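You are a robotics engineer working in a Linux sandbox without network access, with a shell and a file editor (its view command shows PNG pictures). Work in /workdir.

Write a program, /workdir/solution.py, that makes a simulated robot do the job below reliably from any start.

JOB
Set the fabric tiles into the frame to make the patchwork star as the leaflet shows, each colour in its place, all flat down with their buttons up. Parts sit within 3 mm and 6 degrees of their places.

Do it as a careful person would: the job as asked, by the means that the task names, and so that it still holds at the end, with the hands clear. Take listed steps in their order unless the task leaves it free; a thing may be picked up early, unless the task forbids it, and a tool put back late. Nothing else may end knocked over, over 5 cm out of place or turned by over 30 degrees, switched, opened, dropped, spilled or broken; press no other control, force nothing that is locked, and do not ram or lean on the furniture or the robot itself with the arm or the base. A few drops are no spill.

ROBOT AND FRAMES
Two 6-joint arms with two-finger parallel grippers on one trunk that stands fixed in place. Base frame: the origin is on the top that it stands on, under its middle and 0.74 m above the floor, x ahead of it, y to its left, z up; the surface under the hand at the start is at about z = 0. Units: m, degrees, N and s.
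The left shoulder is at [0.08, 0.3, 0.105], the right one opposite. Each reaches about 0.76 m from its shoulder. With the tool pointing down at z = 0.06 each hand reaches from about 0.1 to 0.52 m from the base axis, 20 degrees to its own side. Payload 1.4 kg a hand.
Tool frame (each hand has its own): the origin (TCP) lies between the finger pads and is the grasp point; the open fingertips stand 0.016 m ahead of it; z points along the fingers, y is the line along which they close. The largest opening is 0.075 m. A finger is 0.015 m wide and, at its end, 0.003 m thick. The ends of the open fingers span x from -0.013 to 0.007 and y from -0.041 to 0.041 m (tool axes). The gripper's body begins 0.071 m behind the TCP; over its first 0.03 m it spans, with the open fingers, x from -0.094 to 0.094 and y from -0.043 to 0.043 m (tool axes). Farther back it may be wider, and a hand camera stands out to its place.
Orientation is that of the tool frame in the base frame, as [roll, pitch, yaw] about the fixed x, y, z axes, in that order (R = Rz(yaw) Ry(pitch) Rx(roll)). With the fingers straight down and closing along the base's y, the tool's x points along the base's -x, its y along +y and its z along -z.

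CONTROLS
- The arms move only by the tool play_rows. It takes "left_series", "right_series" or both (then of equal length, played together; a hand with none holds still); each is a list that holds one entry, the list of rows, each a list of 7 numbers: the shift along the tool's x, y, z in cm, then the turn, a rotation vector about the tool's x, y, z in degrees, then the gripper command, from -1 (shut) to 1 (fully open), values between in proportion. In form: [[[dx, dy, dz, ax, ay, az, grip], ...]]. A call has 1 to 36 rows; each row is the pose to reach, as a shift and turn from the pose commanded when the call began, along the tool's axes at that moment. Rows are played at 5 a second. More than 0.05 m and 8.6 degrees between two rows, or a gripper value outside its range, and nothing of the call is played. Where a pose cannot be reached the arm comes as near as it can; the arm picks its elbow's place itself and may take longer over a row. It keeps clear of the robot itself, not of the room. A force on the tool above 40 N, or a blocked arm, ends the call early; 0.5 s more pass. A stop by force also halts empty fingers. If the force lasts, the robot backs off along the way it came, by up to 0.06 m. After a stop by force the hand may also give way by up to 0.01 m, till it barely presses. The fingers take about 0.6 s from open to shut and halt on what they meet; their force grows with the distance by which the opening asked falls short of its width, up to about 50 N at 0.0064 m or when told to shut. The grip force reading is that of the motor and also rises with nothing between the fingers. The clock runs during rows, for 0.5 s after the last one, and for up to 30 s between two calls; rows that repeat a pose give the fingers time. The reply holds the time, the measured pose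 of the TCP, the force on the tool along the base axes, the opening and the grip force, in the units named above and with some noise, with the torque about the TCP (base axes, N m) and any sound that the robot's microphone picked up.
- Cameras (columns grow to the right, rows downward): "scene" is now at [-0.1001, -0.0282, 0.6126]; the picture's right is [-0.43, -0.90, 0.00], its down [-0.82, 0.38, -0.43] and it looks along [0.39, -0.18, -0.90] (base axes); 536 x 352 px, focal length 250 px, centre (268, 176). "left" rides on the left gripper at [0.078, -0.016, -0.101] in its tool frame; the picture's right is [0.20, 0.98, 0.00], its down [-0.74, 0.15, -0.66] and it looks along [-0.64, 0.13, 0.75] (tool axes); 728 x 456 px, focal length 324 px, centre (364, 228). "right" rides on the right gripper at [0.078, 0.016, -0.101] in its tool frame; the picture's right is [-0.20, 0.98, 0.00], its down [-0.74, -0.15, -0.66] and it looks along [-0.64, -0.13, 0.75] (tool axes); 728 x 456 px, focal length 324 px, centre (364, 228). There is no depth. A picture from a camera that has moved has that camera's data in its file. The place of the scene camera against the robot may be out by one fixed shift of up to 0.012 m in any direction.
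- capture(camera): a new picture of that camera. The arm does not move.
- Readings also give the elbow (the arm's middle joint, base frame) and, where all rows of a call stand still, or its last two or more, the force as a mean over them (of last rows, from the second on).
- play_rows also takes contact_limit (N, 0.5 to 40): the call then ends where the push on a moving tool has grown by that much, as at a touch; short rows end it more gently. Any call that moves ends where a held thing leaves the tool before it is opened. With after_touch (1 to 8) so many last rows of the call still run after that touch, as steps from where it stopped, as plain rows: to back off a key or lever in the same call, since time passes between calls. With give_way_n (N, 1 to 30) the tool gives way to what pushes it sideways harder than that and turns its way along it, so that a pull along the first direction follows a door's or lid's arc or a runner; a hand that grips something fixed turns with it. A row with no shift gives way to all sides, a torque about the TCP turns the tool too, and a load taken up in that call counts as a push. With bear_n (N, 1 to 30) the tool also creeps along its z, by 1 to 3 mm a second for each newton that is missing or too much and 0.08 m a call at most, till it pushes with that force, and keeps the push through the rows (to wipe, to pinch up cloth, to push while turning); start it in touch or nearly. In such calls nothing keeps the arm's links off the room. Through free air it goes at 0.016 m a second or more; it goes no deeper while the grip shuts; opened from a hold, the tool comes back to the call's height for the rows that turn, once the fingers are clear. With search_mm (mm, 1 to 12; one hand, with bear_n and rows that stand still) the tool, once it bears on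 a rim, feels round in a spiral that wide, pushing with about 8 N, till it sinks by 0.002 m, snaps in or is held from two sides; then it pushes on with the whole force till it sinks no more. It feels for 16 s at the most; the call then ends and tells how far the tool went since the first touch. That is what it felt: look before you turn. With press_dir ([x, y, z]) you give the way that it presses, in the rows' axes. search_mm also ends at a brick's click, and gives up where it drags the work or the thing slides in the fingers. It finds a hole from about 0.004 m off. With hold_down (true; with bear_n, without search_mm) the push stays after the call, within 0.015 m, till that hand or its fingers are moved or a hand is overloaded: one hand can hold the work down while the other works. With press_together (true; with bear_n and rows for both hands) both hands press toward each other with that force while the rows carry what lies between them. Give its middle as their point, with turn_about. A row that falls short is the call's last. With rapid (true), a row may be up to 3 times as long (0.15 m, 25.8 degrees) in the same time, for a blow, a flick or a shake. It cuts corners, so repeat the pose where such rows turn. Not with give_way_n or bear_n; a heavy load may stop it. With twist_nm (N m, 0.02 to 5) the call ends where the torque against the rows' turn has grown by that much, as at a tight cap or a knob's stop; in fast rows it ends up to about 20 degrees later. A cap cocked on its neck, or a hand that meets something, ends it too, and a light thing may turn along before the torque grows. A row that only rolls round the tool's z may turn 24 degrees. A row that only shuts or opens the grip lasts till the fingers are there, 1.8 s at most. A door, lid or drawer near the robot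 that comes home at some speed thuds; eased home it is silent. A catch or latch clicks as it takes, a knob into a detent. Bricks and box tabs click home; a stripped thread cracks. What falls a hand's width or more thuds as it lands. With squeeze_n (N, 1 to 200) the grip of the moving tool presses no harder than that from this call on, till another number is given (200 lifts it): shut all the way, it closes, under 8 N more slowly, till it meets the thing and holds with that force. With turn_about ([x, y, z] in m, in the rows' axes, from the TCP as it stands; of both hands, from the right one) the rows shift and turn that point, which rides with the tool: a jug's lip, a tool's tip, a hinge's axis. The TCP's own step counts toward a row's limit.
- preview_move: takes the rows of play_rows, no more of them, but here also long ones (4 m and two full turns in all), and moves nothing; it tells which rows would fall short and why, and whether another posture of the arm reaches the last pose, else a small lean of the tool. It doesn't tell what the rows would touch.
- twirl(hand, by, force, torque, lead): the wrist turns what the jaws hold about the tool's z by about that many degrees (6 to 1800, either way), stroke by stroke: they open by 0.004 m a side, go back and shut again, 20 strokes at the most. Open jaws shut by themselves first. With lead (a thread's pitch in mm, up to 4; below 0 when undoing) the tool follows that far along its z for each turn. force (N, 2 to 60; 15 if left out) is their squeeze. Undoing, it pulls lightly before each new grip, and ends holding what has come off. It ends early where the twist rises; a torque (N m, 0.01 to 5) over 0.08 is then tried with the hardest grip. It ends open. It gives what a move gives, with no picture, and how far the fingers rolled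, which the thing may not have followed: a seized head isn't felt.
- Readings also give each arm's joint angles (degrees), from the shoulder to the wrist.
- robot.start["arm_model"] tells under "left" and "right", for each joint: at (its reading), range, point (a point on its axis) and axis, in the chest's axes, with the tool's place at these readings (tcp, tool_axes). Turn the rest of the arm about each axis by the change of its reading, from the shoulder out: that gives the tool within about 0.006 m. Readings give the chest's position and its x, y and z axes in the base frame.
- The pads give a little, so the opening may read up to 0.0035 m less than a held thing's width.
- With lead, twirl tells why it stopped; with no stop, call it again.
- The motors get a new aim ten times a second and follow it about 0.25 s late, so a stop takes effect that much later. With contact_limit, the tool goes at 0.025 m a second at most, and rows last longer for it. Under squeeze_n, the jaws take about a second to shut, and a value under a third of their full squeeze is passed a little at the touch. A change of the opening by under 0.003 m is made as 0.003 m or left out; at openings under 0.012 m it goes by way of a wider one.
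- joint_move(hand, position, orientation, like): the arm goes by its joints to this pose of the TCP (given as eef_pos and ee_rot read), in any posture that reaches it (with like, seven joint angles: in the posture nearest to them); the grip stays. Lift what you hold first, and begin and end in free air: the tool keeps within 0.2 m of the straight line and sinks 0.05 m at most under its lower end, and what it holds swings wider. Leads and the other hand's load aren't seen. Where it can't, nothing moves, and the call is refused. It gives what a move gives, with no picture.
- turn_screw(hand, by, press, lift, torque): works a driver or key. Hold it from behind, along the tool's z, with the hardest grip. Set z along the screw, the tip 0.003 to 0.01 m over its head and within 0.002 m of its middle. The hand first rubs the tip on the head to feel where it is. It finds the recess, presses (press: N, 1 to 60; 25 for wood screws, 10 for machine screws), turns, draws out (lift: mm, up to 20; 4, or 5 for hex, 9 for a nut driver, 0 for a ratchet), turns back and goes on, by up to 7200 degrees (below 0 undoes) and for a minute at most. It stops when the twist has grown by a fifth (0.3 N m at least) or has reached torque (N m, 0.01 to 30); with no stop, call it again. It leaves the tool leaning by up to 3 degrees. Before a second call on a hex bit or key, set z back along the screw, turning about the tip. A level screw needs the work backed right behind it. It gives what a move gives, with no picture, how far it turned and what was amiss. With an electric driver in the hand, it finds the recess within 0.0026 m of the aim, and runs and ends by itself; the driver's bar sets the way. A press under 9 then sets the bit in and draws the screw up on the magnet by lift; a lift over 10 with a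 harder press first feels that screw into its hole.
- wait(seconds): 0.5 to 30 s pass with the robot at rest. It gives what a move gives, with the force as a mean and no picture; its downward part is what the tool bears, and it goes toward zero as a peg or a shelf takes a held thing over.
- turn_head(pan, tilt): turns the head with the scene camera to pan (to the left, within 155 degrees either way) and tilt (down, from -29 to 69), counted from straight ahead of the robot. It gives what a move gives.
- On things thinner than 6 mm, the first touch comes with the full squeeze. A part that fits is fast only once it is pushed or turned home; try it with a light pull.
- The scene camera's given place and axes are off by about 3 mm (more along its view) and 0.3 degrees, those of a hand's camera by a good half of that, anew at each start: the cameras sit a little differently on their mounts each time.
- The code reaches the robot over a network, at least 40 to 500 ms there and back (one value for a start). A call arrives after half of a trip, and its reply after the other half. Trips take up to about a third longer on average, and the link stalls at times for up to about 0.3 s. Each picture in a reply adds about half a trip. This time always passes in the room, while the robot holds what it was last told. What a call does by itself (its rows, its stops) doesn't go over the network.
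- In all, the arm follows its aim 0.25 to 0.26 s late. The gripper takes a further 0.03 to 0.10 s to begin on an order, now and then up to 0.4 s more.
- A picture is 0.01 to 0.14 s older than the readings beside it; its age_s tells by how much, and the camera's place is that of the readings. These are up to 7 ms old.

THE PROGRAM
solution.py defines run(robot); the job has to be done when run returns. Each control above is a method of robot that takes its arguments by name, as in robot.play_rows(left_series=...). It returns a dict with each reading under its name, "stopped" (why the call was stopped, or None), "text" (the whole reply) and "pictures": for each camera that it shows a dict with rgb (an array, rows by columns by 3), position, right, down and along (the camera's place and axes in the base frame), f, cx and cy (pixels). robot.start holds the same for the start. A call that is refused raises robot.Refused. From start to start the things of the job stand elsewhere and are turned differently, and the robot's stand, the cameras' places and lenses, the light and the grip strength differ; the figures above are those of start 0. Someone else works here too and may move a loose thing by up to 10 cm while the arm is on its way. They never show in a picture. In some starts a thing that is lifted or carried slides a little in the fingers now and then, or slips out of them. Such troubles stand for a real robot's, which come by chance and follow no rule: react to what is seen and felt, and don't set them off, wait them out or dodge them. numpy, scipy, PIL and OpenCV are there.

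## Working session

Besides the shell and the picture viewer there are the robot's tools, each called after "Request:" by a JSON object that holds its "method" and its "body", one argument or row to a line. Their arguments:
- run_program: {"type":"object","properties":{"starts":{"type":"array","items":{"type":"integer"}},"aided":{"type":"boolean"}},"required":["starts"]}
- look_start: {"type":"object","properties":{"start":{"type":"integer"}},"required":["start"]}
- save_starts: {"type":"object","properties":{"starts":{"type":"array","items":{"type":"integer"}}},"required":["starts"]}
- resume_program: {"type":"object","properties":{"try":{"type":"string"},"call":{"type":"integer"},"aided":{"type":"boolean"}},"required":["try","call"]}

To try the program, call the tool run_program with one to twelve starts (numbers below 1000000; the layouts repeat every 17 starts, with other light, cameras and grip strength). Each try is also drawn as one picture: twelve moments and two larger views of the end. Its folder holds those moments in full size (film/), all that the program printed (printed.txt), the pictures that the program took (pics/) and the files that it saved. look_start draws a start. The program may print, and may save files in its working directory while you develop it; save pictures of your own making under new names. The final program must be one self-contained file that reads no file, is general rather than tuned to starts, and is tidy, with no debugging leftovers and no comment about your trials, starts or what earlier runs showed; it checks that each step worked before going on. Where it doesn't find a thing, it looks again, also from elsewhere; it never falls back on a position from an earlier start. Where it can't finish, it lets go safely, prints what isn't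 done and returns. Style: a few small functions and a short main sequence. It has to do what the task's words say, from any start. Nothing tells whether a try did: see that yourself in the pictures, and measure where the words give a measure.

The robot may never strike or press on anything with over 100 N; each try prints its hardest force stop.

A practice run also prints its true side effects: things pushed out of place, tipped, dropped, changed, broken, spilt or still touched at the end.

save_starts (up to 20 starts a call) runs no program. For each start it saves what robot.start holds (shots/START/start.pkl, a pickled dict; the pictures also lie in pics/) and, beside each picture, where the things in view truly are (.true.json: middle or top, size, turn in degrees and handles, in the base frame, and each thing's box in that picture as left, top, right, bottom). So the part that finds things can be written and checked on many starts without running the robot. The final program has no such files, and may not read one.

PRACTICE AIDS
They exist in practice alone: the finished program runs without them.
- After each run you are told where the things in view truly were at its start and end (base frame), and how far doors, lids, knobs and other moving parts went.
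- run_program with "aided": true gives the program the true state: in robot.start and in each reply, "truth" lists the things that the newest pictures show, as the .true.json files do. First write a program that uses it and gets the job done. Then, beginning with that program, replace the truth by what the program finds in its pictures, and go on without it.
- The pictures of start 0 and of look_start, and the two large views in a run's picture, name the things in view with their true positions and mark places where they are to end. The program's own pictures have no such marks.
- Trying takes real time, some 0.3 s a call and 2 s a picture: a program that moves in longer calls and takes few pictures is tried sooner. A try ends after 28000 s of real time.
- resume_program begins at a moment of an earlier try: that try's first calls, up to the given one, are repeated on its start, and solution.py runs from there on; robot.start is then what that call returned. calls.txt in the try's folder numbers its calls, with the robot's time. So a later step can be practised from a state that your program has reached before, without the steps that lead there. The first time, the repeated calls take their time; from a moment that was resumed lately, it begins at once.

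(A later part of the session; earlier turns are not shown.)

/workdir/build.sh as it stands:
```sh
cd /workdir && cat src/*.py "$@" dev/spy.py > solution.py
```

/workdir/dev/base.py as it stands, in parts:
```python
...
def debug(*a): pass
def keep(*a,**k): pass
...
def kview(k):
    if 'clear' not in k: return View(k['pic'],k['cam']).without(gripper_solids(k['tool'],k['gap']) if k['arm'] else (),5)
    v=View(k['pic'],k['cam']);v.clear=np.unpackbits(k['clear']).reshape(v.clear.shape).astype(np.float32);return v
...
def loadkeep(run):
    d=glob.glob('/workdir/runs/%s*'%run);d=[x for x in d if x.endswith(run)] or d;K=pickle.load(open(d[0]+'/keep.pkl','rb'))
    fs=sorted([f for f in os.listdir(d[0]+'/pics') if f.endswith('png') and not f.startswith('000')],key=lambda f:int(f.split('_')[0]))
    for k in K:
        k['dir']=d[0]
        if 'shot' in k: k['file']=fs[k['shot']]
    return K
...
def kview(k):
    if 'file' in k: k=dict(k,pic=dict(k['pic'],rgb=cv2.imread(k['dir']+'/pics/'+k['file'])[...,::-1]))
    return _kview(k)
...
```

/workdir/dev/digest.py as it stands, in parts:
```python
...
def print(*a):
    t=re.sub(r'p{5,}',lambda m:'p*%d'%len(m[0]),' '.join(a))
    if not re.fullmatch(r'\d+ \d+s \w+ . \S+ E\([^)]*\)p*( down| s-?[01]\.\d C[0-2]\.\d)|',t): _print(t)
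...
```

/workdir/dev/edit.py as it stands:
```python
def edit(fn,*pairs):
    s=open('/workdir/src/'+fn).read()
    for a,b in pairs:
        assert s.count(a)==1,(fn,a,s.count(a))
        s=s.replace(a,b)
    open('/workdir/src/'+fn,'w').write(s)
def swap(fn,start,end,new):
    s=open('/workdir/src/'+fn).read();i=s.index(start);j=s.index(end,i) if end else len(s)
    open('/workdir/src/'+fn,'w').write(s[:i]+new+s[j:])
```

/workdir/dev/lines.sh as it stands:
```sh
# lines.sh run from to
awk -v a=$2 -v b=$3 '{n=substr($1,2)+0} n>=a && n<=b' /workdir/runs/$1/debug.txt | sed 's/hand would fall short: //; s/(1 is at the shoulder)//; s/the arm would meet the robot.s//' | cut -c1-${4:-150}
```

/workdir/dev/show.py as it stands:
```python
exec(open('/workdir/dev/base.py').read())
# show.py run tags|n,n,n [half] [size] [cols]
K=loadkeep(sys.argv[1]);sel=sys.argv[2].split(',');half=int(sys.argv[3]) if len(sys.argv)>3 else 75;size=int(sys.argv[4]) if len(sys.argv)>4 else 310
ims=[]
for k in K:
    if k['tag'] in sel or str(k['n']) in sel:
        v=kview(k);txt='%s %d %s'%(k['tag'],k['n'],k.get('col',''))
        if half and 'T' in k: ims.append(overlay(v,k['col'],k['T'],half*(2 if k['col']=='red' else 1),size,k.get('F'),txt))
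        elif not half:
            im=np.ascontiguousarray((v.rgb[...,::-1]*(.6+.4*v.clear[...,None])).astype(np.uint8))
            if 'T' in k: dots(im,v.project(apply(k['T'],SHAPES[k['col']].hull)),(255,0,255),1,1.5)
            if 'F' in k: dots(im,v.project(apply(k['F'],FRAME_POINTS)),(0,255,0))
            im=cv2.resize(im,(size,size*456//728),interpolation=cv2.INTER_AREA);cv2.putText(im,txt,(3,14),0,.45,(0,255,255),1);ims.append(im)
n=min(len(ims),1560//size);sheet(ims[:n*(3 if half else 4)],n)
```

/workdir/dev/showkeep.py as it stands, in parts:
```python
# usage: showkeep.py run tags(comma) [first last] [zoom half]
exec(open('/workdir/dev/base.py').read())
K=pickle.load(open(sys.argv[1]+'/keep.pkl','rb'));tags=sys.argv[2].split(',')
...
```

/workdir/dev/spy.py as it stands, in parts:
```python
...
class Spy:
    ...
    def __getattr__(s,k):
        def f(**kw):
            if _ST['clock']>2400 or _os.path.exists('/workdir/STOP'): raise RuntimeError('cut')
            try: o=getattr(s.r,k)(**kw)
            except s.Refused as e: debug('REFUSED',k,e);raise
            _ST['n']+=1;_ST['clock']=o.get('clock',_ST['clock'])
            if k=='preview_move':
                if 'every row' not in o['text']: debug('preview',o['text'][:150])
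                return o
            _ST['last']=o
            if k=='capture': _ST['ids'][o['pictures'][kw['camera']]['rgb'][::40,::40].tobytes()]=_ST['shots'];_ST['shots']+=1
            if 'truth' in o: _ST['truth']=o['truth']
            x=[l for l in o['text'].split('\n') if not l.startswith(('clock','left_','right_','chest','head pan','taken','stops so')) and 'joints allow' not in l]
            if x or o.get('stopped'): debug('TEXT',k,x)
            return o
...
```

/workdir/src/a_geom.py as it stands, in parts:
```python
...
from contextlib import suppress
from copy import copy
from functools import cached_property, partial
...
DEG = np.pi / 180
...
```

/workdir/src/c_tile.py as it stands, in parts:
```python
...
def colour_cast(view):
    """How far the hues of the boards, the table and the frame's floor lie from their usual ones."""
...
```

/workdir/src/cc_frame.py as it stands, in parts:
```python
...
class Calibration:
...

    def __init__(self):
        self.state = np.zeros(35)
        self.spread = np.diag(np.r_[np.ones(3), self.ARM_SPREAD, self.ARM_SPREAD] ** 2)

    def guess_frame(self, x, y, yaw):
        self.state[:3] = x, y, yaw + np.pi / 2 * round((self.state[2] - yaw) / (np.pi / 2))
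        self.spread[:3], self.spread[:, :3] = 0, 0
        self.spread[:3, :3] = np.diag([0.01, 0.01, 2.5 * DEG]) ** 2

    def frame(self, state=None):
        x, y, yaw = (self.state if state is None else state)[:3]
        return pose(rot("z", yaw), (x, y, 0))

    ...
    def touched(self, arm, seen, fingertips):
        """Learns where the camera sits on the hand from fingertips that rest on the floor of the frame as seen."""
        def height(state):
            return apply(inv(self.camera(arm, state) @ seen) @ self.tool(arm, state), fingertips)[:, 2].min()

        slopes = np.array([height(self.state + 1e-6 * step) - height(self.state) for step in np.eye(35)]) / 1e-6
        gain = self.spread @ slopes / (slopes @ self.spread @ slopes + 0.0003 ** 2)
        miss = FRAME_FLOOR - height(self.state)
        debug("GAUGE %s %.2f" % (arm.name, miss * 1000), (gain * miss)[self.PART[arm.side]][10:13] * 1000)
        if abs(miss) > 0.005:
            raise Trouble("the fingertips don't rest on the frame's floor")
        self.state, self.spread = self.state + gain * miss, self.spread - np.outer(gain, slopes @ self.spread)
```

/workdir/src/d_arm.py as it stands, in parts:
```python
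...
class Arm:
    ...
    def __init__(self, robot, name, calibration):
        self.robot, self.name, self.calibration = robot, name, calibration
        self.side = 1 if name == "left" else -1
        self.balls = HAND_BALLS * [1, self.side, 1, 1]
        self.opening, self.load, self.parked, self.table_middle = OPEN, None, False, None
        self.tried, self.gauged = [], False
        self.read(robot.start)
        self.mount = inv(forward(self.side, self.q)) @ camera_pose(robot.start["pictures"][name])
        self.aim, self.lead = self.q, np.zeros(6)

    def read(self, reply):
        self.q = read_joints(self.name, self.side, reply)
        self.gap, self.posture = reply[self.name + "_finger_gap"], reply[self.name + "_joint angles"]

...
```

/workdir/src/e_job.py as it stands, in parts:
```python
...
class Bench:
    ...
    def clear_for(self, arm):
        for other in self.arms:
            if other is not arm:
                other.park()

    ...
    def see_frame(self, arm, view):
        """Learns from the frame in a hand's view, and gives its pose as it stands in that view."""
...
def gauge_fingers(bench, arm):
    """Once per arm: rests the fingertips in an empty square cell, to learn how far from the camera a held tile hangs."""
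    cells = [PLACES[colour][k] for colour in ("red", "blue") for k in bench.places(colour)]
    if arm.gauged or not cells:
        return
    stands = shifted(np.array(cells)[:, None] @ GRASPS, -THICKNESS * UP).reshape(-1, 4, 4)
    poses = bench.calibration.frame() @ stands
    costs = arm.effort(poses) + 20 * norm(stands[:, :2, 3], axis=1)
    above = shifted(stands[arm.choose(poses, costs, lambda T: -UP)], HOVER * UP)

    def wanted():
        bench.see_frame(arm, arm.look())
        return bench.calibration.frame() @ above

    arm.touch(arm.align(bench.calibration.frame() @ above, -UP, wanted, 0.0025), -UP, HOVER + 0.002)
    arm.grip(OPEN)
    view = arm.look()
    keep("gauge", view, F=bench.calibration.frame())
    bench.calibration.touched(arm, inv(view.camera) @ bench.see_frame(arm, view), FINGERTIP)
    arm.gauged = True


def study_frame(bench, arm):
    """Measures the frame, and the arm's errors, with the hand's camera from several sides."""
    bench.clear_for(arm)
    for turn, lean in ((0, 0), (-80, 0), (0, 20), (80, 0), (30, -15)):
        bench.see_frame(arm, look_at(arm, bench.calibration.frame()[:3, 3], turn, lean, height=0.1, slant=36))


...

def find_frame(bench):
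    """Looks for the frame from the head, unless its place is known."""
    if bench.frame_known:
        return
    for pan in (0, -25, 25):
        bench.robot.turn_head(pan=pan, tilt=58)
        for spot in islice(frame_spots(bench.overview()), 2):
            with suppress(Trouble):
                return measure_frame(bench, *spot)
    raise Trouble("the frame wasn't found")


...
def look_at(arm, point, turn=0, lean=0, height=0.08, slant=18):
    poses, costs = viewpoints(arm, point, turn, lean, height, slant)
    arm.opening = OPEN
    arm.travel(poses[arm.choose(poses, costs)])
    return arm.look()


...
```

```bash
cd /workdir && sh dev/lines.sh 023_start49 429 460 150; echo ...; sh dev/lines.sh 023_start49 570 730 190 | grep -e ==== -e examine; echo; sh dev/lines.sh 023_start47 409 436 160; grep -h examine runs/0{18,19,20,21,23}_*/debug.txt | grep "', '.*', '" | cut -c1-170
```

```text
[429 691] ===== cream right [0.28 0.04 0.01]
[434 701] examine ['49 0.97 0.73 1'] vs true [-3.6 -2.1  1.4] yaw -1 tilt 2/0
[435 701] grasp -0.0 [ 53.35  36.67 -14.69 -26.31   0.48 -48.13] 0.08036742305729543 -45.00000000000001
[438 707] refit 0.67 0.54 vs true [-1.9 -2.4 -0.5] yaw -1 tilt 2/0
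[438 707] align [-0.98  1.62  8.38 -0.19 -0.38 -0.41] [ 0.47  1.14  0.8  -0.88 -0.59  0.61]
[440 709] refit 0.95 0.52 vs true [-0.4 -2.5 -2.3] yaw -1 tilt 3/0
[440 709] align [-1.7   0.42  0.39 -0.06 -0.15 -0.01] [ 0.49  1.16  0.41 -0.62 -0.66  0.67]
[441 712] touch 25.1 got 11.8 [  0.28   1.35 -13.25  -0.32  -0.23  -0.21] [3.9, 6.0, 11.4]
[444 716] refit 0.11 -0.72 vs true [26.2 42.6  2.7] yaw -38 tilt 3/0
[444 716] raise the tile isn't where it was
[444 716] TROUBLE the tile isn't where it was
[449 725] ===== cream right [0.28 0.04 0.01]
[452 730] ===== cream left [0.36 0.18 0.02]
[457 738] examine ['68 0.99 0.82 0'] vs true [-0.9 -3.7 -4.4] yaw -2 tilt 1/0
[458 738] grasp -0.0 [-19.38  24.72   4.96 -29.68   0.06  -1.37] 0.0746362849792051 120.0
...
[575 913] ===== cream right [ 0.43 -0.41  0.02]
[578 921] ===== cream right [ 0.52 -0.41  0.02]
[587 933] examine ['0 0.34 0.20 0', '5 0.39 0.23 17', '5 0.58 0.33 119'] vs true [ 133.  -197.1   -5.1] yaw 29 tilt 18/0
[587 933] ===== cream right [ 0.4  -0.54  0.02]
[590 944] ===== cream right [ 0.1  -0.36  0.02]
[602 960] examine ['0 0.19 -0.14 1', '0 0.21 -0.23 24', '1 0.16 0.61 93'] vs true [-168.7   23.3   16.4] yaw 168 tilt 94/0
[602 960] ===== cream right [ 0.12 -0.28  0.02]
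[614 986] examine ['0 0.21 -0.67 3', '0 0.25 -0.52 33', '1 0.33 -0.50 117'] vs true [-137.6   60.2   11.9] yaw 46 tilt 118/0
[617 997] ===== cream right [ 0.45 -0.25  0.02]
[629 1011] examine ['-1 0.18 -0.76 2', '0 0.26 -0.62 28', '1 0.30 -0.09 95'] vs true [ 39.  -84.2  20.6] yaw 73 tilt 95/0
[629 1011] ===== cream right [ 0.52 -0.39  0.02]
[638 1030] examine ['0 0.39 0.24 0', '6 0.46 0.45 21', '6 0.62 0.44 114'] vs true [ 133.1 -196.7   -3.4] yaw 30 tilt 21/0
[641 1040] ===== cream right [ 0.52 -0.41  0.02]
[653 1056] ===== cream right [ 0.13 -0.28  0.02]
[660 1070] ===== cream right [ 0.43 -0.31  0.02]
[672 1086] examine ['-3 0.17 -0.77 1', '-1 0.21 -0.71 22', '0 0.51 -0.14 94'] vs true [44.5 23.4  9.1] yaw -129 tilt 95/0
[672 1086] ===== cream right [ 0.16 -0.38  0.02]
[684 1110] examine ['0 0.21 -0.65 1', '0 0.24 -0.42 29', '0 0.65 -0.14 80'] vs true [-145.6    0.9   13.4] yaw -138 tilt 80/0
[687 1123] ===== cream right [ 0.16 -0.3   0.02]
[699 1140] examine ['-5 0.20 -0.68 1', '-3 0.18 -0.77 17', '0 0.16 -0.28 97'] vs true [-102.8 -114.8   17. ] yaw 139 tilt 98/0
[699 1140] ===== cream right [0.15 0.04 0.02]
[711 1162] examine ['26 0.93 0.82 1', '26 0.82 0.82 1'] vs true [-5.9 -1.8  2.7] yaw -2 tilt 2/0

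[409 766] ===== cream right [ 0.17 -0.03  0.01]
[414 778] examine ['38 0.97 0.60 1'] vs true [ 2.9  3.3 -4. ] yaw 0 tilt 2/0
[415 778] grasp -0.0 [ 59.26  13.54  22.67 -36.66   2.69 -45.05] 0.04367921819040921 14.999999999999972
[418 785] refit 0.87 0.42 vs true [2.7 0.8 0.1] yaw 1 tilt 1/0
[418 785] align [-0.88 -1.08  2.93 -0.06 -0.3  -0.55] [ 0.25  1.06  0.51 -0.78 -0.58  0.76]
[419 789] touch 23.5 got 15.3 [ 0.6   0.91 -8.17  0.18 -0.09 -0.48] [2.6, 1.9, 10.2]
[422 792] load 0.81 0.35 15 [ 0.86 -0.44  0.07] [-0.01  0.01  0.27] 0.013
[422 792] seat 3 0.16069421233515382 [ 40.82  25.83   2.34 -27.13   1.6   58.2 ]
[425 800] load 0.71 0.23 8 [-0.02 -0.05  0.1 ] [-0.02  0.11 -0.01] 0.0129
[425 800] load 0.78 0.23 9 [-0.43 -0.1   0.59] [-0.02  1.35  0.14] 0.0129
[425 800] frame 0.88 of 335, 0.57 [-0.1  -0.61 -1.21 -0.24  0.13  0.06] 
[425 800] align [-0.3  -0.95  7.7   0.08  0.25 -0.44] [ 0.37  1.1   0.54 -0.5  -0.69  0.67]
[427 804] load 0.37 -0.49 0 [0.07 0.04 0.02] [-0.   -0.01  0.08] 0.0129
[427 804] load 0.37 -0.49 0 [0.09 0.04 0.07] [-0.01 -0.52 -0.12] 0.0129
[427 804] raise the tile isn't in the hand as it was
[427 804] TROUBLE the tile isn't in the hand as it was
[433 814] set down 0.08075892662712325 [0.17 0.03 0.05] 0.009325654452680575
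[435 823] align [-1.67 -0.45 -1.77  0.32 -0.46 -0.32] [ 0.31  0.85  0.46 -0.5  -0.71  0.66]
[436 826] touch 19.3 got 13.1 [-0.31  1.09 -6.18  0.17 -0.18 -0.25] [0.1, 1.0, 3.8]
[319 518] examine ['0 0.36 0.25 4', '1 0.41 0.34 40', '11 0.68 0.56 89'] vs true [ -33.4 -112.3    3.2] yaw -168 tilt 90/0
[124 192] examine ['0 0.29 -0.08 1', '2 0.43 0.61 52', '18 0.89 0.78 110'] vs true [ 8.4  2.7 13.9] yaw -3 tilt 110/109
[490 815] examine ['1 0.39 0.11 1', '3 0.37 0.08 15', '3 0.48 0.23 92'] vs true [114.4 155.5  -1.8] yaw 60 tilt 16/0
[223 381] examine ['14 0.68 0.52 2', '19 0.75 0.51 4', '2 0.54 0.23 113'] vs true [16.4 -1.5  3.1] yaw -4 tilt 5/0
[232 350] examine ['14 0.66 0.59 20', '15 0.70 0.60 21', '2 0.49 0.29 128'] vs true [-15.4   9.2   2.6] yaw 2 tilt 21/23
[828 1378] examine ['0 0.23 -0.41 5', '0 0.31 -0.21 26', '1 0.45 -0.18 109'] vs true [-83.6 117.2  16.1] yaw 20 tilt 110/0
[98 153] examine ['21 0.67 -0.72 10', '22 0.68 -0.73 12', '3 0.49 -0.66 103'] vs true [ 38.6 -57.    4.3] yaw 32 tilt 11/0
[371 581] examine ['0 0.34 0.21 3', '1 0.42 0.05 31', '9 0.61 0.54 90'] vs true [ -33.3 -112.3    1.9] yaw -167 tilt 90/0
[587 933] examine ['0 0.34 0.20 0', '5 0.39 0.23 17', '5 0.58 0.33 119'] vs true [ 133.  -197.1   -5.1] yaw 29 tilt 18/0
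[602 960] examine ['0 0.19 -0.14 1', '0 0.21 -0.23 24', '1 0.16 0.61 93'] vs true [-168.7   23.3   16.4] yaw 168 tilt 94/0
[614 986] examine ['0 0.21 -0.67 3', '0 0.25 -0.52 33', '1 0.33 -0.50 117'] vs true [-137.6   60.2   11.9] yaw 46 tilt 118/0
[629 1011] examine ['-1 0.18 -0.76 2', '0 0.26 -0.62 28', '1 0.30 -0.09 95'] vs true [ 39.  -84.2  20.6] yaw 73 tilt 95/0
[638 1030] examine ['0 0.39 0.24 0', '6 0.46 0.45 21', '6 0.62 0.44 114'] vs true [ 133.1 -196.7   -3.4] yaw 30 tilt 21/0
[672 1086] examine ['-3 0.17 -0.77 1', '-1 0.21 -0.71 22', '0 0.51 -0.14 94'] vs true [44.5 23.4  9.1] yaw -129 tilt 95/0
[684 1110] examine ['0 0.21 -0.65 1', '0 0.24 -0.42 29', '0 0.65 -0.14 80'] vs true [-145.6    0.9   13.4] yaw -138 tilt 80/0
[699 1140] examine ['-5 0.20 -0.68 1', '-3 0.18 -0.77 17', '0 0.16 -0.28 97'] vs true [-102.8 -114.8   17. ] yaw 139 tilt 98/0
```

```bash
cd /workdir && cat > /tmp/ed.py <<'EOF'
exec(open('/workdir/dev/edit.py').read())
edit('a_geom.py',("from copy import copy","from copy import copy, deepcopy"))
swap('cc_frame.py','    def __init__(self):\n        self.state = np.zeros(35)','        self.state[:3] = x, y, yaw','''    def __init__(self):
        self.state, self.gauged = np.zeros(35), set()
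        self.spread = np.diag(np.r_[np.ones(3), self.ARM_SPREAD, self.ARM_SPREAD] ** 2)
        self.confirm()

    def confirm(self):
        self.confirmed = deepcopy((self.state, self.spread, self.gauged))

    def guess_frame(self, x, y, yaw):
        """Goes back to what was last confirmed, since a move of the frame may have been taken for an arm's error."""
        self.state, self.spread, self.gauged = deepcopy(self.confirmed)
''')
edit('cc_frame.py',("self.spread - np.outer(gain, slopes @ self.spread)\n","self.spread - np.outer(gain, slopes @ self.spread)\n        self.gauged.add(arm.side)\n"))
edit('d_arm.py',("        self.tried, self.gauged = [], False\n","        self.tried = []\n"))
edit('e_job.py',("    if arm.gauged or not cells:","    if arm.side in bench.calibration.gauged or not cells:"),("    arm.gauged = True\n",""))
swap('e_job.py','def study_frame','def find_frame','''def study_frame(bench, arm, count):
    """Measures the frame, and the arm's errors, with the hand's camera from so many sides."""
    bench.clear_for(arm)
    for turn, lean in ((0, 0), (-80, 0), (0, 20), (80, 0), (30, -15))[:count]:
        view = look_at(arm, bench.calibration.frame()[:3, 3], turn, lean, height=0.1, slant=36)
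        bench.see_frame(arm, view)
        keep("frame", view, F=bench.calibration.frame())


def measure_frame(bench, x, y, yaw):
    """Measures the frame near this place with both arms. The nearer one looks first and last: it mustn't move meanwhile."""
    debug("spot_frame", np.array([x, y, yaw]), _M)
    bench.robot.turn_head(pan=float(np.arctan2(y, 0.4) / DEG), tilt=58)
    bench.calibration.guess_frame(x, y, yaw)
    near, far = sorted(bench.arms, key=lambda arm: -arm.side * y)
    near.table_middle = far.table_middle = y if bench.table_middle is None else bench.table_middle
    study_frame(bench, near, 5)
    bench.table_middle = near.table_middle
    with suppress(Trouble):
        study_frame(bench, far, 5)
        gauge_fingers(bench, far)
    study_frame(bench, near, 1)
    bench.frame_known = True
    with suppress(Trouble):
        gauge_fingers(bench, near)
    bench.calibration.confirm()


''')
s=open('/workdir/dev/spy.py').read()
s=s.replace("            if k=='capture': _ST['ids']","            if k=='capture': cv2.imwrite('own_%03d_%s.jpg'%(_ST['shots'],kw['camera']),o['pictures'][kw['camera']]['rgb'][...,::-1],[cv2.IMWRITE_JPEG_QUALITY,97,cv2.IMWRITE_JPEG_SAMPLING_FACTOR,cv2.IMWRITE_JPEG_SAMPLING_FACTOR_444])\n            if k=='capture': _ST['ids']")
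open('/workdir/dev/spy.py','w').write(s)
s=open('/workdir/dev/base.py').read()
s=s.replace("    fs=sorted([f for f in os.listdir(d[0]+'/pics') if f.endswith('png') and not f.startswith('000')],key=lambda f:int(f.split('_')[0]))\n","    fs=sorted(f for f in os.listdir(d[0]) if f.startswith('own_'))\n")
s=s.replace("k['dir']+'/pics/'+k['file']","k['dir']+'/'+k['file']")
open('/workdir/dev/base.py','w').write(s)
EOF
python3 /tmp/ed.py && sh build.sh && python3 -c "
import ast,cv2,numpy as np;ast.parse(open('/workdir/solution.py').read());print(cv2.__version__,cv2.imwrite('/tmp/a.jpg',np.zeros((9,9,3),np.uint8)[...,::-1],[cv2.IMWRITE_JPEG_QUALITY,97,cv2.IMWRITE_JPEG_SAMPLING_FACTOR,cv2.IMWRITE_JPEG_SAMPLING_FACTOR_444]))"
```

```text
4.12.0 True
```

Request:
{"method": "run_program", "body": {
  "starts": [47,48,49,50],
  "aided": true
}}

```text
start 47: the program ran to its end; ended at 1242 s after 651 calls; force stops 0; side effects: none; picture: runs/024_start47/film.png
truly, at the start (base frame, m): patchwork frame middle [0.355, -0.018, 0.009], turned -6.0 degrees; large square tile middle [0.419, 0.183, 0.02], turned -162.0 degrees; large triangle tile middle [0.386, 0.409, 0.02], turned -173.0 degrees; small triangle tile middle [0.243, 0.267, 0.02], turned 74.0 degrees; small square tile middle [0.437, 0.329, 0.02], turned 171.0 degrees; large triangle tile middle [0.52, 0.277, 0.019], turned 175.0 degrees; small triangle tile middle [0.178, 0.23, 0.012], turned -57.0 degrees; small triangle tile middle [0.128, 0.146, 0.012], turned -141.0 degrees; small square tile middle [0.193, 0.333, 0.018], turned 0.0 degrees; large triangle tile middle [0.419, -0.218, 0.02], turned 159.0 degrees; small triangle tile middle [0.232, -0.201, 0.02], turned -41.0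 degrees; small triangle tile middle [0.283, -0.383, 0.02], turned 106.0 degrees; small square tile middle [0.335, -0.29, 0.02], turned -91.0 degrees; large triangle tile middle [0.451, -0.345, 0.02], turned -47.0 degrees; small triangle tile middle [0.178, -0.313, 0.016], turned 40.0 degrees; small triangle tile middle [0.175, -0.124, 0.012], turned -71.0 degrees
truly, at the end (base frame, m): patchwork frame middle [0.355, -0.018, 0.009], turned -5.0 degrees; large square tile middle [0.356, -0.018, 0.022], turned 175.0 degrees; large triangle tile middle [0.363, 0.069, 0.022], turned 40.0 degrees; small triangle tile middle [0.336, 0.051, 0.022], turned -5.0 degrees; small triangle tile middle [0.386, 0.045, 0.022], turned 85.0 degrees; small square tile middle [0.292, 0.057, 0.022], turned 84.0 degrees; large triangle tile middle [0.267, -0.011, 0.022], turned 130.0 degrees; small triangle tile middle [0.423, 0.002, 0.022], turned -95.0 degrees; small triangle tile middle [0.292, 0.015, 0.022], turned 175.0 degrees; small square tile middle [0.43, 0.044, 0.022], turned 174.0 degrees; large triangle tile middle [0.442, -0.026, 0.022], turned -50.0 degrees; small triangle tile middle [0.287, -0.038, 0.022], turned 85.0 degrees; small triangle tile middle [0.418, -0.05, 0.022], turned -4.0 degrees; small square tile middle [0.28, -0.08, 0.022], turned -4.0 degrees; large triangle tile middle [0.346, -0.105, 0.022], turned -140.0 degrees; small triangle tile middle [0.374, -0.086, 0.022], turned 176.0 degrees
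The star is complete.

start 48: the program ran to its end; ended at 1124 s after 684 calls; force stops 0; side effects: none; picture: runs/024_start48/film.png
truly, at the start (base frame, m): patchwork frame middle [0.329, -0.2, 0.009], turned -90.0 degrees; large square tile middle [0.445, 0.01, 0.02], turned -84.0 degrees; large triangle tile middle [0.511, 0.182, 0.02], turned -136.0 degrees; small triangle tile middle [0.201, 0.207, 0.023], turned -38.0 degrees; small triangle tile middle [0.117, 0.073, 0.012], turned -103.0 degrees; small square tile middle [0.354, 0.032, 0.02], turned 15.0 degrees; large triangle tile middle [0.397, 0.113, 0.02], turned -119.0 degrees; small triangle tile middle [0.241, 0.006, 0.02], turned -95.0 degrees; small triangle tile middle [0.104, -0.028, 0.012], turned -124.0 degrees; small square tile middle [0.297, 0.138, 0.02], turned 91.0 degrees; large triangle tile middle [0.49, -0.425, 0.02], turned -44.0 degrees; small triangle tile middle [0.092, -0.458, 0.012], turned 101.0 degrees; small square tile middle [0.32, -0.511, 0.02], turned 82.0 degrees; large triangle tile middle [0.41, -0.596, 0.02], turned -106.0 degrees; small triangle tile middle [0.241, -0.387, 0.02], turned -92.0 degrees; small square tile middle [0.295, -0.345, 0.019], turned -97.0 degrees
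truly, at the end (base frame, m): patchwork frame middle [0.329, -0.2, 0.009], turned -90.0 degrees; large square tile middle [0.329, -0.2, 0.022], turned 1.0 degrees; large triangle tile middle [0.329, -0.288, 0.022], turned -134.0 degrees; small triangle tile middle [0.263, -0.227, 0.022], turned 91.0 degrees; small triangle tile middle [0.354, -0.134, 0.022], turned 90.0 degrees; small square tile middle [0.399, -0.268, 0.022], turned 1.0 degrees; large triangle tile middle [0.329, -0.112, 0.022], turned 45.0 degrees; small triangle tile middle [0.355, -0.265, 0.022], turned -180.0 degrees; small triangle tile middle [0.263, -0.175, 0.022], turned 180.0 degrees; small square tile middle [0.26, -0.132, 0.022], turned 91.0 degrees; large triangle tile middle [0.416, -0.199, 0.022], turned -44.0 degrees; small triangle tile middle [0.395, -0.174, 0.022], turned -89.0 degrees; small triangle tile middle [0.304, -0.266, 0.022], turned -90.0 degrees; small square tile middle [0.26, -0.269, 0.022], turned 91.0 degrees; large triangle tile middle [0.242, -0.201, 0.022], turned 136.0 degrees; small triangle tile middle [0.303, -0.134, 0.022], turned 0.0 degrees
The star is complete.

start 49: the program ran to its end; ended at 1250 s after 782 calls; force stops 1, the hardest at 40 N; side effects: none; picture: runs/024_start49/film.png
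truly, at the start (base frame, m): patchwork frame middle [0.322, -0.213, 0.009], turned -89.0 degrees; large square tile middle [0.445, 0.01, 0.02], turned -84.0 degrees; large triangle tile middle [0.531, 0.139, 0.018], turned -135.0 degrees; small triangle tile middle [0.309, 0.167, 0.02], turned -25.0 degrees; small triangle tile middle [0.129, 0.096, 0.012], turned 13.0 degrees; small square tile middle [0.323, -0.055, 0.02], turned -101.0 degrees; large triangle tile middle [0.385, 0.199, 0.02], turned -8.0 degrees; small triangle tile middle [0.147, -0.022, 0.012], turned 127.0 degrees; small triangle tile middle [0.035, 0.09, 0.012], turned -157.0 degrees; small square tile middle [0.236, 0.126, 0.02], turned 40.0 degrees; large triangle tile middle [0.452, -0.389, 0.02], turned 75.0 degrees; small triangle tile middle [0.112, -0.52, 0.012], turned -77.0 degrees; small triangle tile middle [0.317, -0.597, 0.02], turned -90.0 degrees; small square tile middle [0.331, -0.518, 0.02], turned -142.0 degrees; large triangle tile middle [0.432, -0.543, 0.02], turned -127.0 degrees; small triangle tile middle [0.187, -0.484, 0.016], turned -164.0 degrees
truly, at the end (base frame, m): patchwork frame middle [0.322, -0.213, 0.009], turned -89.0 degrees; large square tile middle [0.322, -0.213, 0.022], turned 1.0 degrees; large triangle tile middle [0.319, -0.125, 0.022], turned 47.0 degrees; small triangle tile middle [0.349, -0.278, 0.022], turned -178.0 degrees; small triangle tile middle [0.388, -0.236, 0.022], turned 1.0 degrees; small square tile middle [0.392, -0.28, 0.022], turned -178.0 degrees; large triangle tile middle [0.409, -0.211, 0.022], turned -44.0 degrees; small triangle tile middle [0.295, -0.148, 0.022], turned 2.0 degrees; small triangle tile middle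 [0.347, -0.147, 0.022], turned 92.0 degrees; small square tile middle [0.389, -0.142, 0.022], turned 91.0 degrees; large triangle tile middle [0.234, -0.214, 0.022], turned 137.0 degrees; small triangle tile middle [0.388, -0.186, 0.022], turned -89.0 degrees; small triangle tile middle [0.298, -0.279, 0.022], turned -88.0 degrees; small square tile middle [0.254, -0.284, 0.022], turned -89.0 degrees; large triangle tile middle [0.324, -0.3, 0.022], turned -134.0 degrees; small triangle tile middle [0.256, -0.24, 0.022], turned 91.0 degrees
The star is complete.

start 50: the program ran to its end; ended at 1107 s after 704 calls; force stops 0; side effects: none; picture: runs/024_start50/film.png
truly, at the start (base frame, m): patchwork frame middle [0.343, 0.084, 0.009], turned -89.0 degrees; large square tile middle [0.459, 0.271, 0.02], turned -72.0 degrees; large triangle tile middle [0.505, 0.521, 0.02], turned -35.0 degrees; small triangle tile middle [0.317, 0.494, 0.02], turned -83.0 degrees; small triangle tile middle [0.264, 0.369, 0.02], turned -157.0 degrees; small square tile middle [0.325, 0.285, 0.02], turned -88.0 degrees; large triangle tile middle [0.415, 0.456, 0.02], turned -178.0 degrees; small triangle tile middle [0.261, 0.282, 0.02], turned 120.0 degrees; small triangle tile middle [0.224, 0.453, 0.02], turned 172.0 degrees; large triangle tile middle [0.478, -0.11, 0.02], turned -57.0 degrees; small triangle tile middle [0.317, -0.083, 0.02], turned -85.0 degrees; small triangle tile middle [0.024, -0.126, 0.012], turned -97.0 degrees; small square tile middle [0.329, -0.142, 0.02], turned -77.0 degrees; large triangle tile middle [0.395, -0.272, 0.02], turned 161.0 degrees; small triangle tile middle [0.219, -0.226, 0.02], turned 167.0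 degrees; small triangle tile middle [0.196, -0.072, 0.012], turned -42.0 degrees
truly, at the end (base frame, m): patchwork frame middle [0.343, 0.084, 0.009], turned -89.0 degrees; large square tile middle [0.343, 0.085, 0.022], turned -89.0 degrees; large triangle tile middle [0.43, 0.086, 0.022], turned -44.0 degrees; small triangle tile middle [0.315, 0.149, 0.022], turned 2.0 degrees; small triangle tile middle [0.409, 0.059, 0.022], turned 1.0 degrees; small square tile middle [0.275, 0.014, 0.022], turned -179.0 degrees; large triangle tile middle [0.341, 0.172, 0.022], turned 47.0 degrees; small triangle tile middle [0.278, 0.057, 0.022], turned 91.0 degrees; small triangle tile middle [0.368, 0.152, 0.022], turned 92.0 degrees; small square tile middle [0.41, 0.154, 0.022], turned 1.0 degrees; large triangle tile middle [0.254, 0.082, 0.022], turned 136.0 degrees; small triangle tile middle [0.408, 0.11, 0.022], turned -89.0 degrees; small triangle tile middle [0.277, 0.108, 0.022], turned -179.0 degrees; small square tile middle [0.413, 0.016, 0.022], turned 1.0 degrees; large triangle tile middle [0.344, -0.003, 0.022], turned -134.0 degrees; small triangle tile middle [0.37, 0.019, 0.022], turned -177.0 degrees
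The star is complete.
```

```bash
cd /workdir; ls runs/024_start48 | wc -l; python3 dev/digest.py '024_*' | cut -c1-200 | head -70
```

```text
200
## /workdir/runs/024_start47
 FRAME GAUGE left 1.69 GAUGE right 1.44
249 458s yellow l 0.12,0.15 E(21 .88 2) s-2.7 C1.3
556 1043s blue l 0.19,0.32 E(37 .87 17|37 .86 17) s-7.1 SLIP s1.2 C1.1
## /workdir/runs/024_start48
 FRAME GAUGE left 1.28 GAUGE right 1.67
227 366s teal r 0.17,-0.33 E(30 1.00 1)p*7 s-1.4 C1.6
267 424s yellow r 0.11,0.07 E(32 .89 1) SLIP s0.2 C1.7
389 635s cream l 0.38,0.11 E(58 1.00 0) SLIP s2.6 C2.5
452 738s cream r 0.27,0. E(57 .97 3) SLIP s1.8 C1.3
645 1053s blue r 0.33,-0.49 E(40 .84 2) SLIP s-0.3 C1.1
## /workdir/runs/024_start49
 FRAME GAUGE left 2.50 GAUGE right 0.88
257 395s yellow r 0.11,0.09 E(28 .80 1) X275:['stopped in row 7 (right hand): the force on R275:stopped in row 7 (right hand): the down
388 602s yellow r 0.16,-0.4 E(26 .94 3) s-1.4 C3.3
450 709s cream r 0.28,0.04 E(43 .93 1) SLIP s2.4 C1.2
583 917s cream r 0.52,-0.39 E(4 .43 4|10 .51 13|6 .57 117) R606:the fingers missed the button
611 965s cream r 0.52,-0.39
614 969s cream r 0.45,-0.24 E(-1 .18 3|1 .33 58|2 .47 83)
657 1037s blue r 0.22,0.12 E(43 .84 2) s-0.8 W.64 C1.0
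687 1083s blue r 0.31,-0.05 E(33 .80 0) W.49 W.53 s-0.3 C1.1
715 1128s blue r 0.2,-0.62 E(41 .91 1) W.53 s-1.2 C1.0
744 1175s blue r 0.31,-0.52 E(38 .84 1) W.55 W.52 s-0.7 C1.2
## /workdir/runs/024_start50
 FRAME GAUGE right 0.45 GAUGE left 1.16
464 729s blue l 0.33,0.28 E(51 .94 1) W.41 R482:the frame isn't where it was down
499 787s blue r 0.17,0.04 FRAME E(36 1.00 0) s-0.7 C0.9
571 890s blue r 0.33,-0.14 E(37 .82 0) s-0.1 W.75 C0.6
624 969s blue l 0.16,0.03 E(44 .96 1) s-0.9 W.79 C1.3
652 1016s blue l 0.17,0.4 E(42 1.00 1) W.46 W.44 s1.2 W.49 C0.5 W.51 Ic0:1/1.7 C1.0 Iy3:3/5.0 C1.6
```

```bash
cd /workdir; sh dev/lines.sh 024_start49 257 280 190; cat > dev/cast.py <<'EOF'
exec(open('/workdir/dev/base.py').read())
for run in sys.argv[1:]:
    K=loadkeep(run);done=set();R={}
    for k in K:
        if k['shot'] in done: continue
        done.add(k['shot']);v=kview(k);R.setdefault(k['file'][8:-4],[]).append((k['n'],k['tag'],colour_cast(v),v.rgb.mean()))
    for cam,r in R.items():
        c=np.array([x[2] for x in r]);m=np.median(c,0)
        print(run,cam,len(r),'median',m.round(3),'mad',(np.median(abs(c-m),0)*100).round(1),' '.join('%d%s(%.2f,%.2f)'%(x[0],x[1][0],*(x[2]-m)) for x in r if norm(x[2]-m)>.06)[:600])
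EOF
OMP_NUM_THREADS=1 timeout 500 python3 dev/cast.py 024_start47 024_start48 024_start49 024_start50; python3 dev/show.py 024_start49 586,589,592,595,598,600,606 0 520
```

```text
[257 395] ===== yellow right [0.11 0.09 0.02]
[260 401] examine ['28 0.80 0.65 1'] vs true [-4.6  4.2  3. ] yaw -2 tilt 1/0
[261 401] grasp -5.0 [ 76.97  37.98 -14.6  -24.46   2.51 -46.03] 0.023530824156659663 -210.0
[264 406] refit 0.91 0.47 vs true [-4.1  2.1  3.7] yaw -1 tilt 2/0
[264 406] align [-0.3  -1.36  4.93  0.01 -0.39 -0.59] [ 0.37  1.14  0.62 -0.57 -0.68  0.53]
[265 410] touch 24.9 got 14.6 [  1.05  -0.27 -10.3   -0.09  -0.1   -0.21] [2.7, 5.5, 10.3]
[268 412] load 0.76 0.27 5 [ 0.95 -0.97  0.01] [ 0.   -0.07  0.87] 0.0132
[268 412] seat 0 0.08772684079437634 [ 12.12  26.34   2.46 -26.61  -1.58   7.77]
[271 420] load 0.76 0.24 5 [-0.06  0.44  0.  ] [-0.04 -0.14  0.99] 0.0132
[271 420] load 0.82 0.24 5 [0.   0.13 0.35] [-0.04 -0.67 -0.84] 0.0132
[271 420] frame 0.81 of 209, 0.82 [-0.48  0.41 -0.31 -0.04  0.11  0.03] 
[271 420] align [-1.27 -0.27  8.28  0.42  0.32 -1.35] [ 0.37  1.23  0.57 -0.51 -0.77  0.61]
[273 422] load 0.88 0.23 6 [-0.03  0.65  0.05] [-0.04 -0.18  0.87] 0.0132
[273 422] load 0.61 0.24 3 [-0.72  0.63  1.14] [-0.05 -1.37  1.21] 0.0132
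[273 422] frame 0.74 of 235, 0.82 [-0.08  0.08 -0.04 -0.02  0.04 -0.02] 
[273 422] align [-0.31  0.76 -0.35 -0.16 -0.08  0.11] [ 0.47  1.13  0.62 -0.56 -0.57  0.53]
[274 425] touch 23.8 got 13.0 [  0.76   0.36 -10.79   0.2   -0.04  -0.35] [4.5, 0.1, 11.3]
[274 425] unwiggled -4.0
[275 427] TEXT play_rows ['stopped in row 7 (right hand): the force on the tool passed its limit at 40 N (the readings are from after the stop); the commanded pose is now the measured one']
[275 427] raise stopped in row 7 (right hand): the force on the tool passed its limit at 40 N (the readings are from after the stop); the commanded pose is now the measured one
[275 427] TROUBLE stopped in row 7 (right hand): the force on the tool passed its limit at 40 N (the readings are from after the stop); the commanded pose is now the measured one
024_start47 scene 7 median [-0.11  0.  ] mad [0.1 0.1] 
024_start47 right 91 median [-0.16  0.04] mad [0.6 0.4] 60g(0.23,-0.03) 312s(0.23,-0.00)
024_start47 left 79 median [-0.07  0.01] mad [0.4 0.2] 
024_start48 scene 8 median [-0.12  0.02] mad [0. 0.] 
024_start48 right 142 median [-0.02  0.  ] mad [0.6 0.3] 
024_start48 left 37 median [-0.05  0.01] mad [0.5 0.2] 
024_start49 scene 10 median [-0.03  0.02] mad [0. 0.] 
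024_start49 right 178 median [ 0.   -0.02] mad [0.6 0.2] 191s(0.07,0.01) 329e(0.07,0.01)
024_start49 left 19 median [-0.05 -0.  ] mad [0.5 0.2] 
024_start50 scene 9 median [-0.11 -0.02] mad [0. 0.] 
024_start50 left 125 median [-0.14  0.  ] mad [0.6 0.3] 260c(0.18,0.14) 295c(0.13,0.04) 482o(0.19,0.13) 629e(0.14,0.09) 637s(0.19,0.14) 690i(0.19,0.14)
024_start50 right 55 median [-0.08 -0.01] mad [0.6 0.5] 
```

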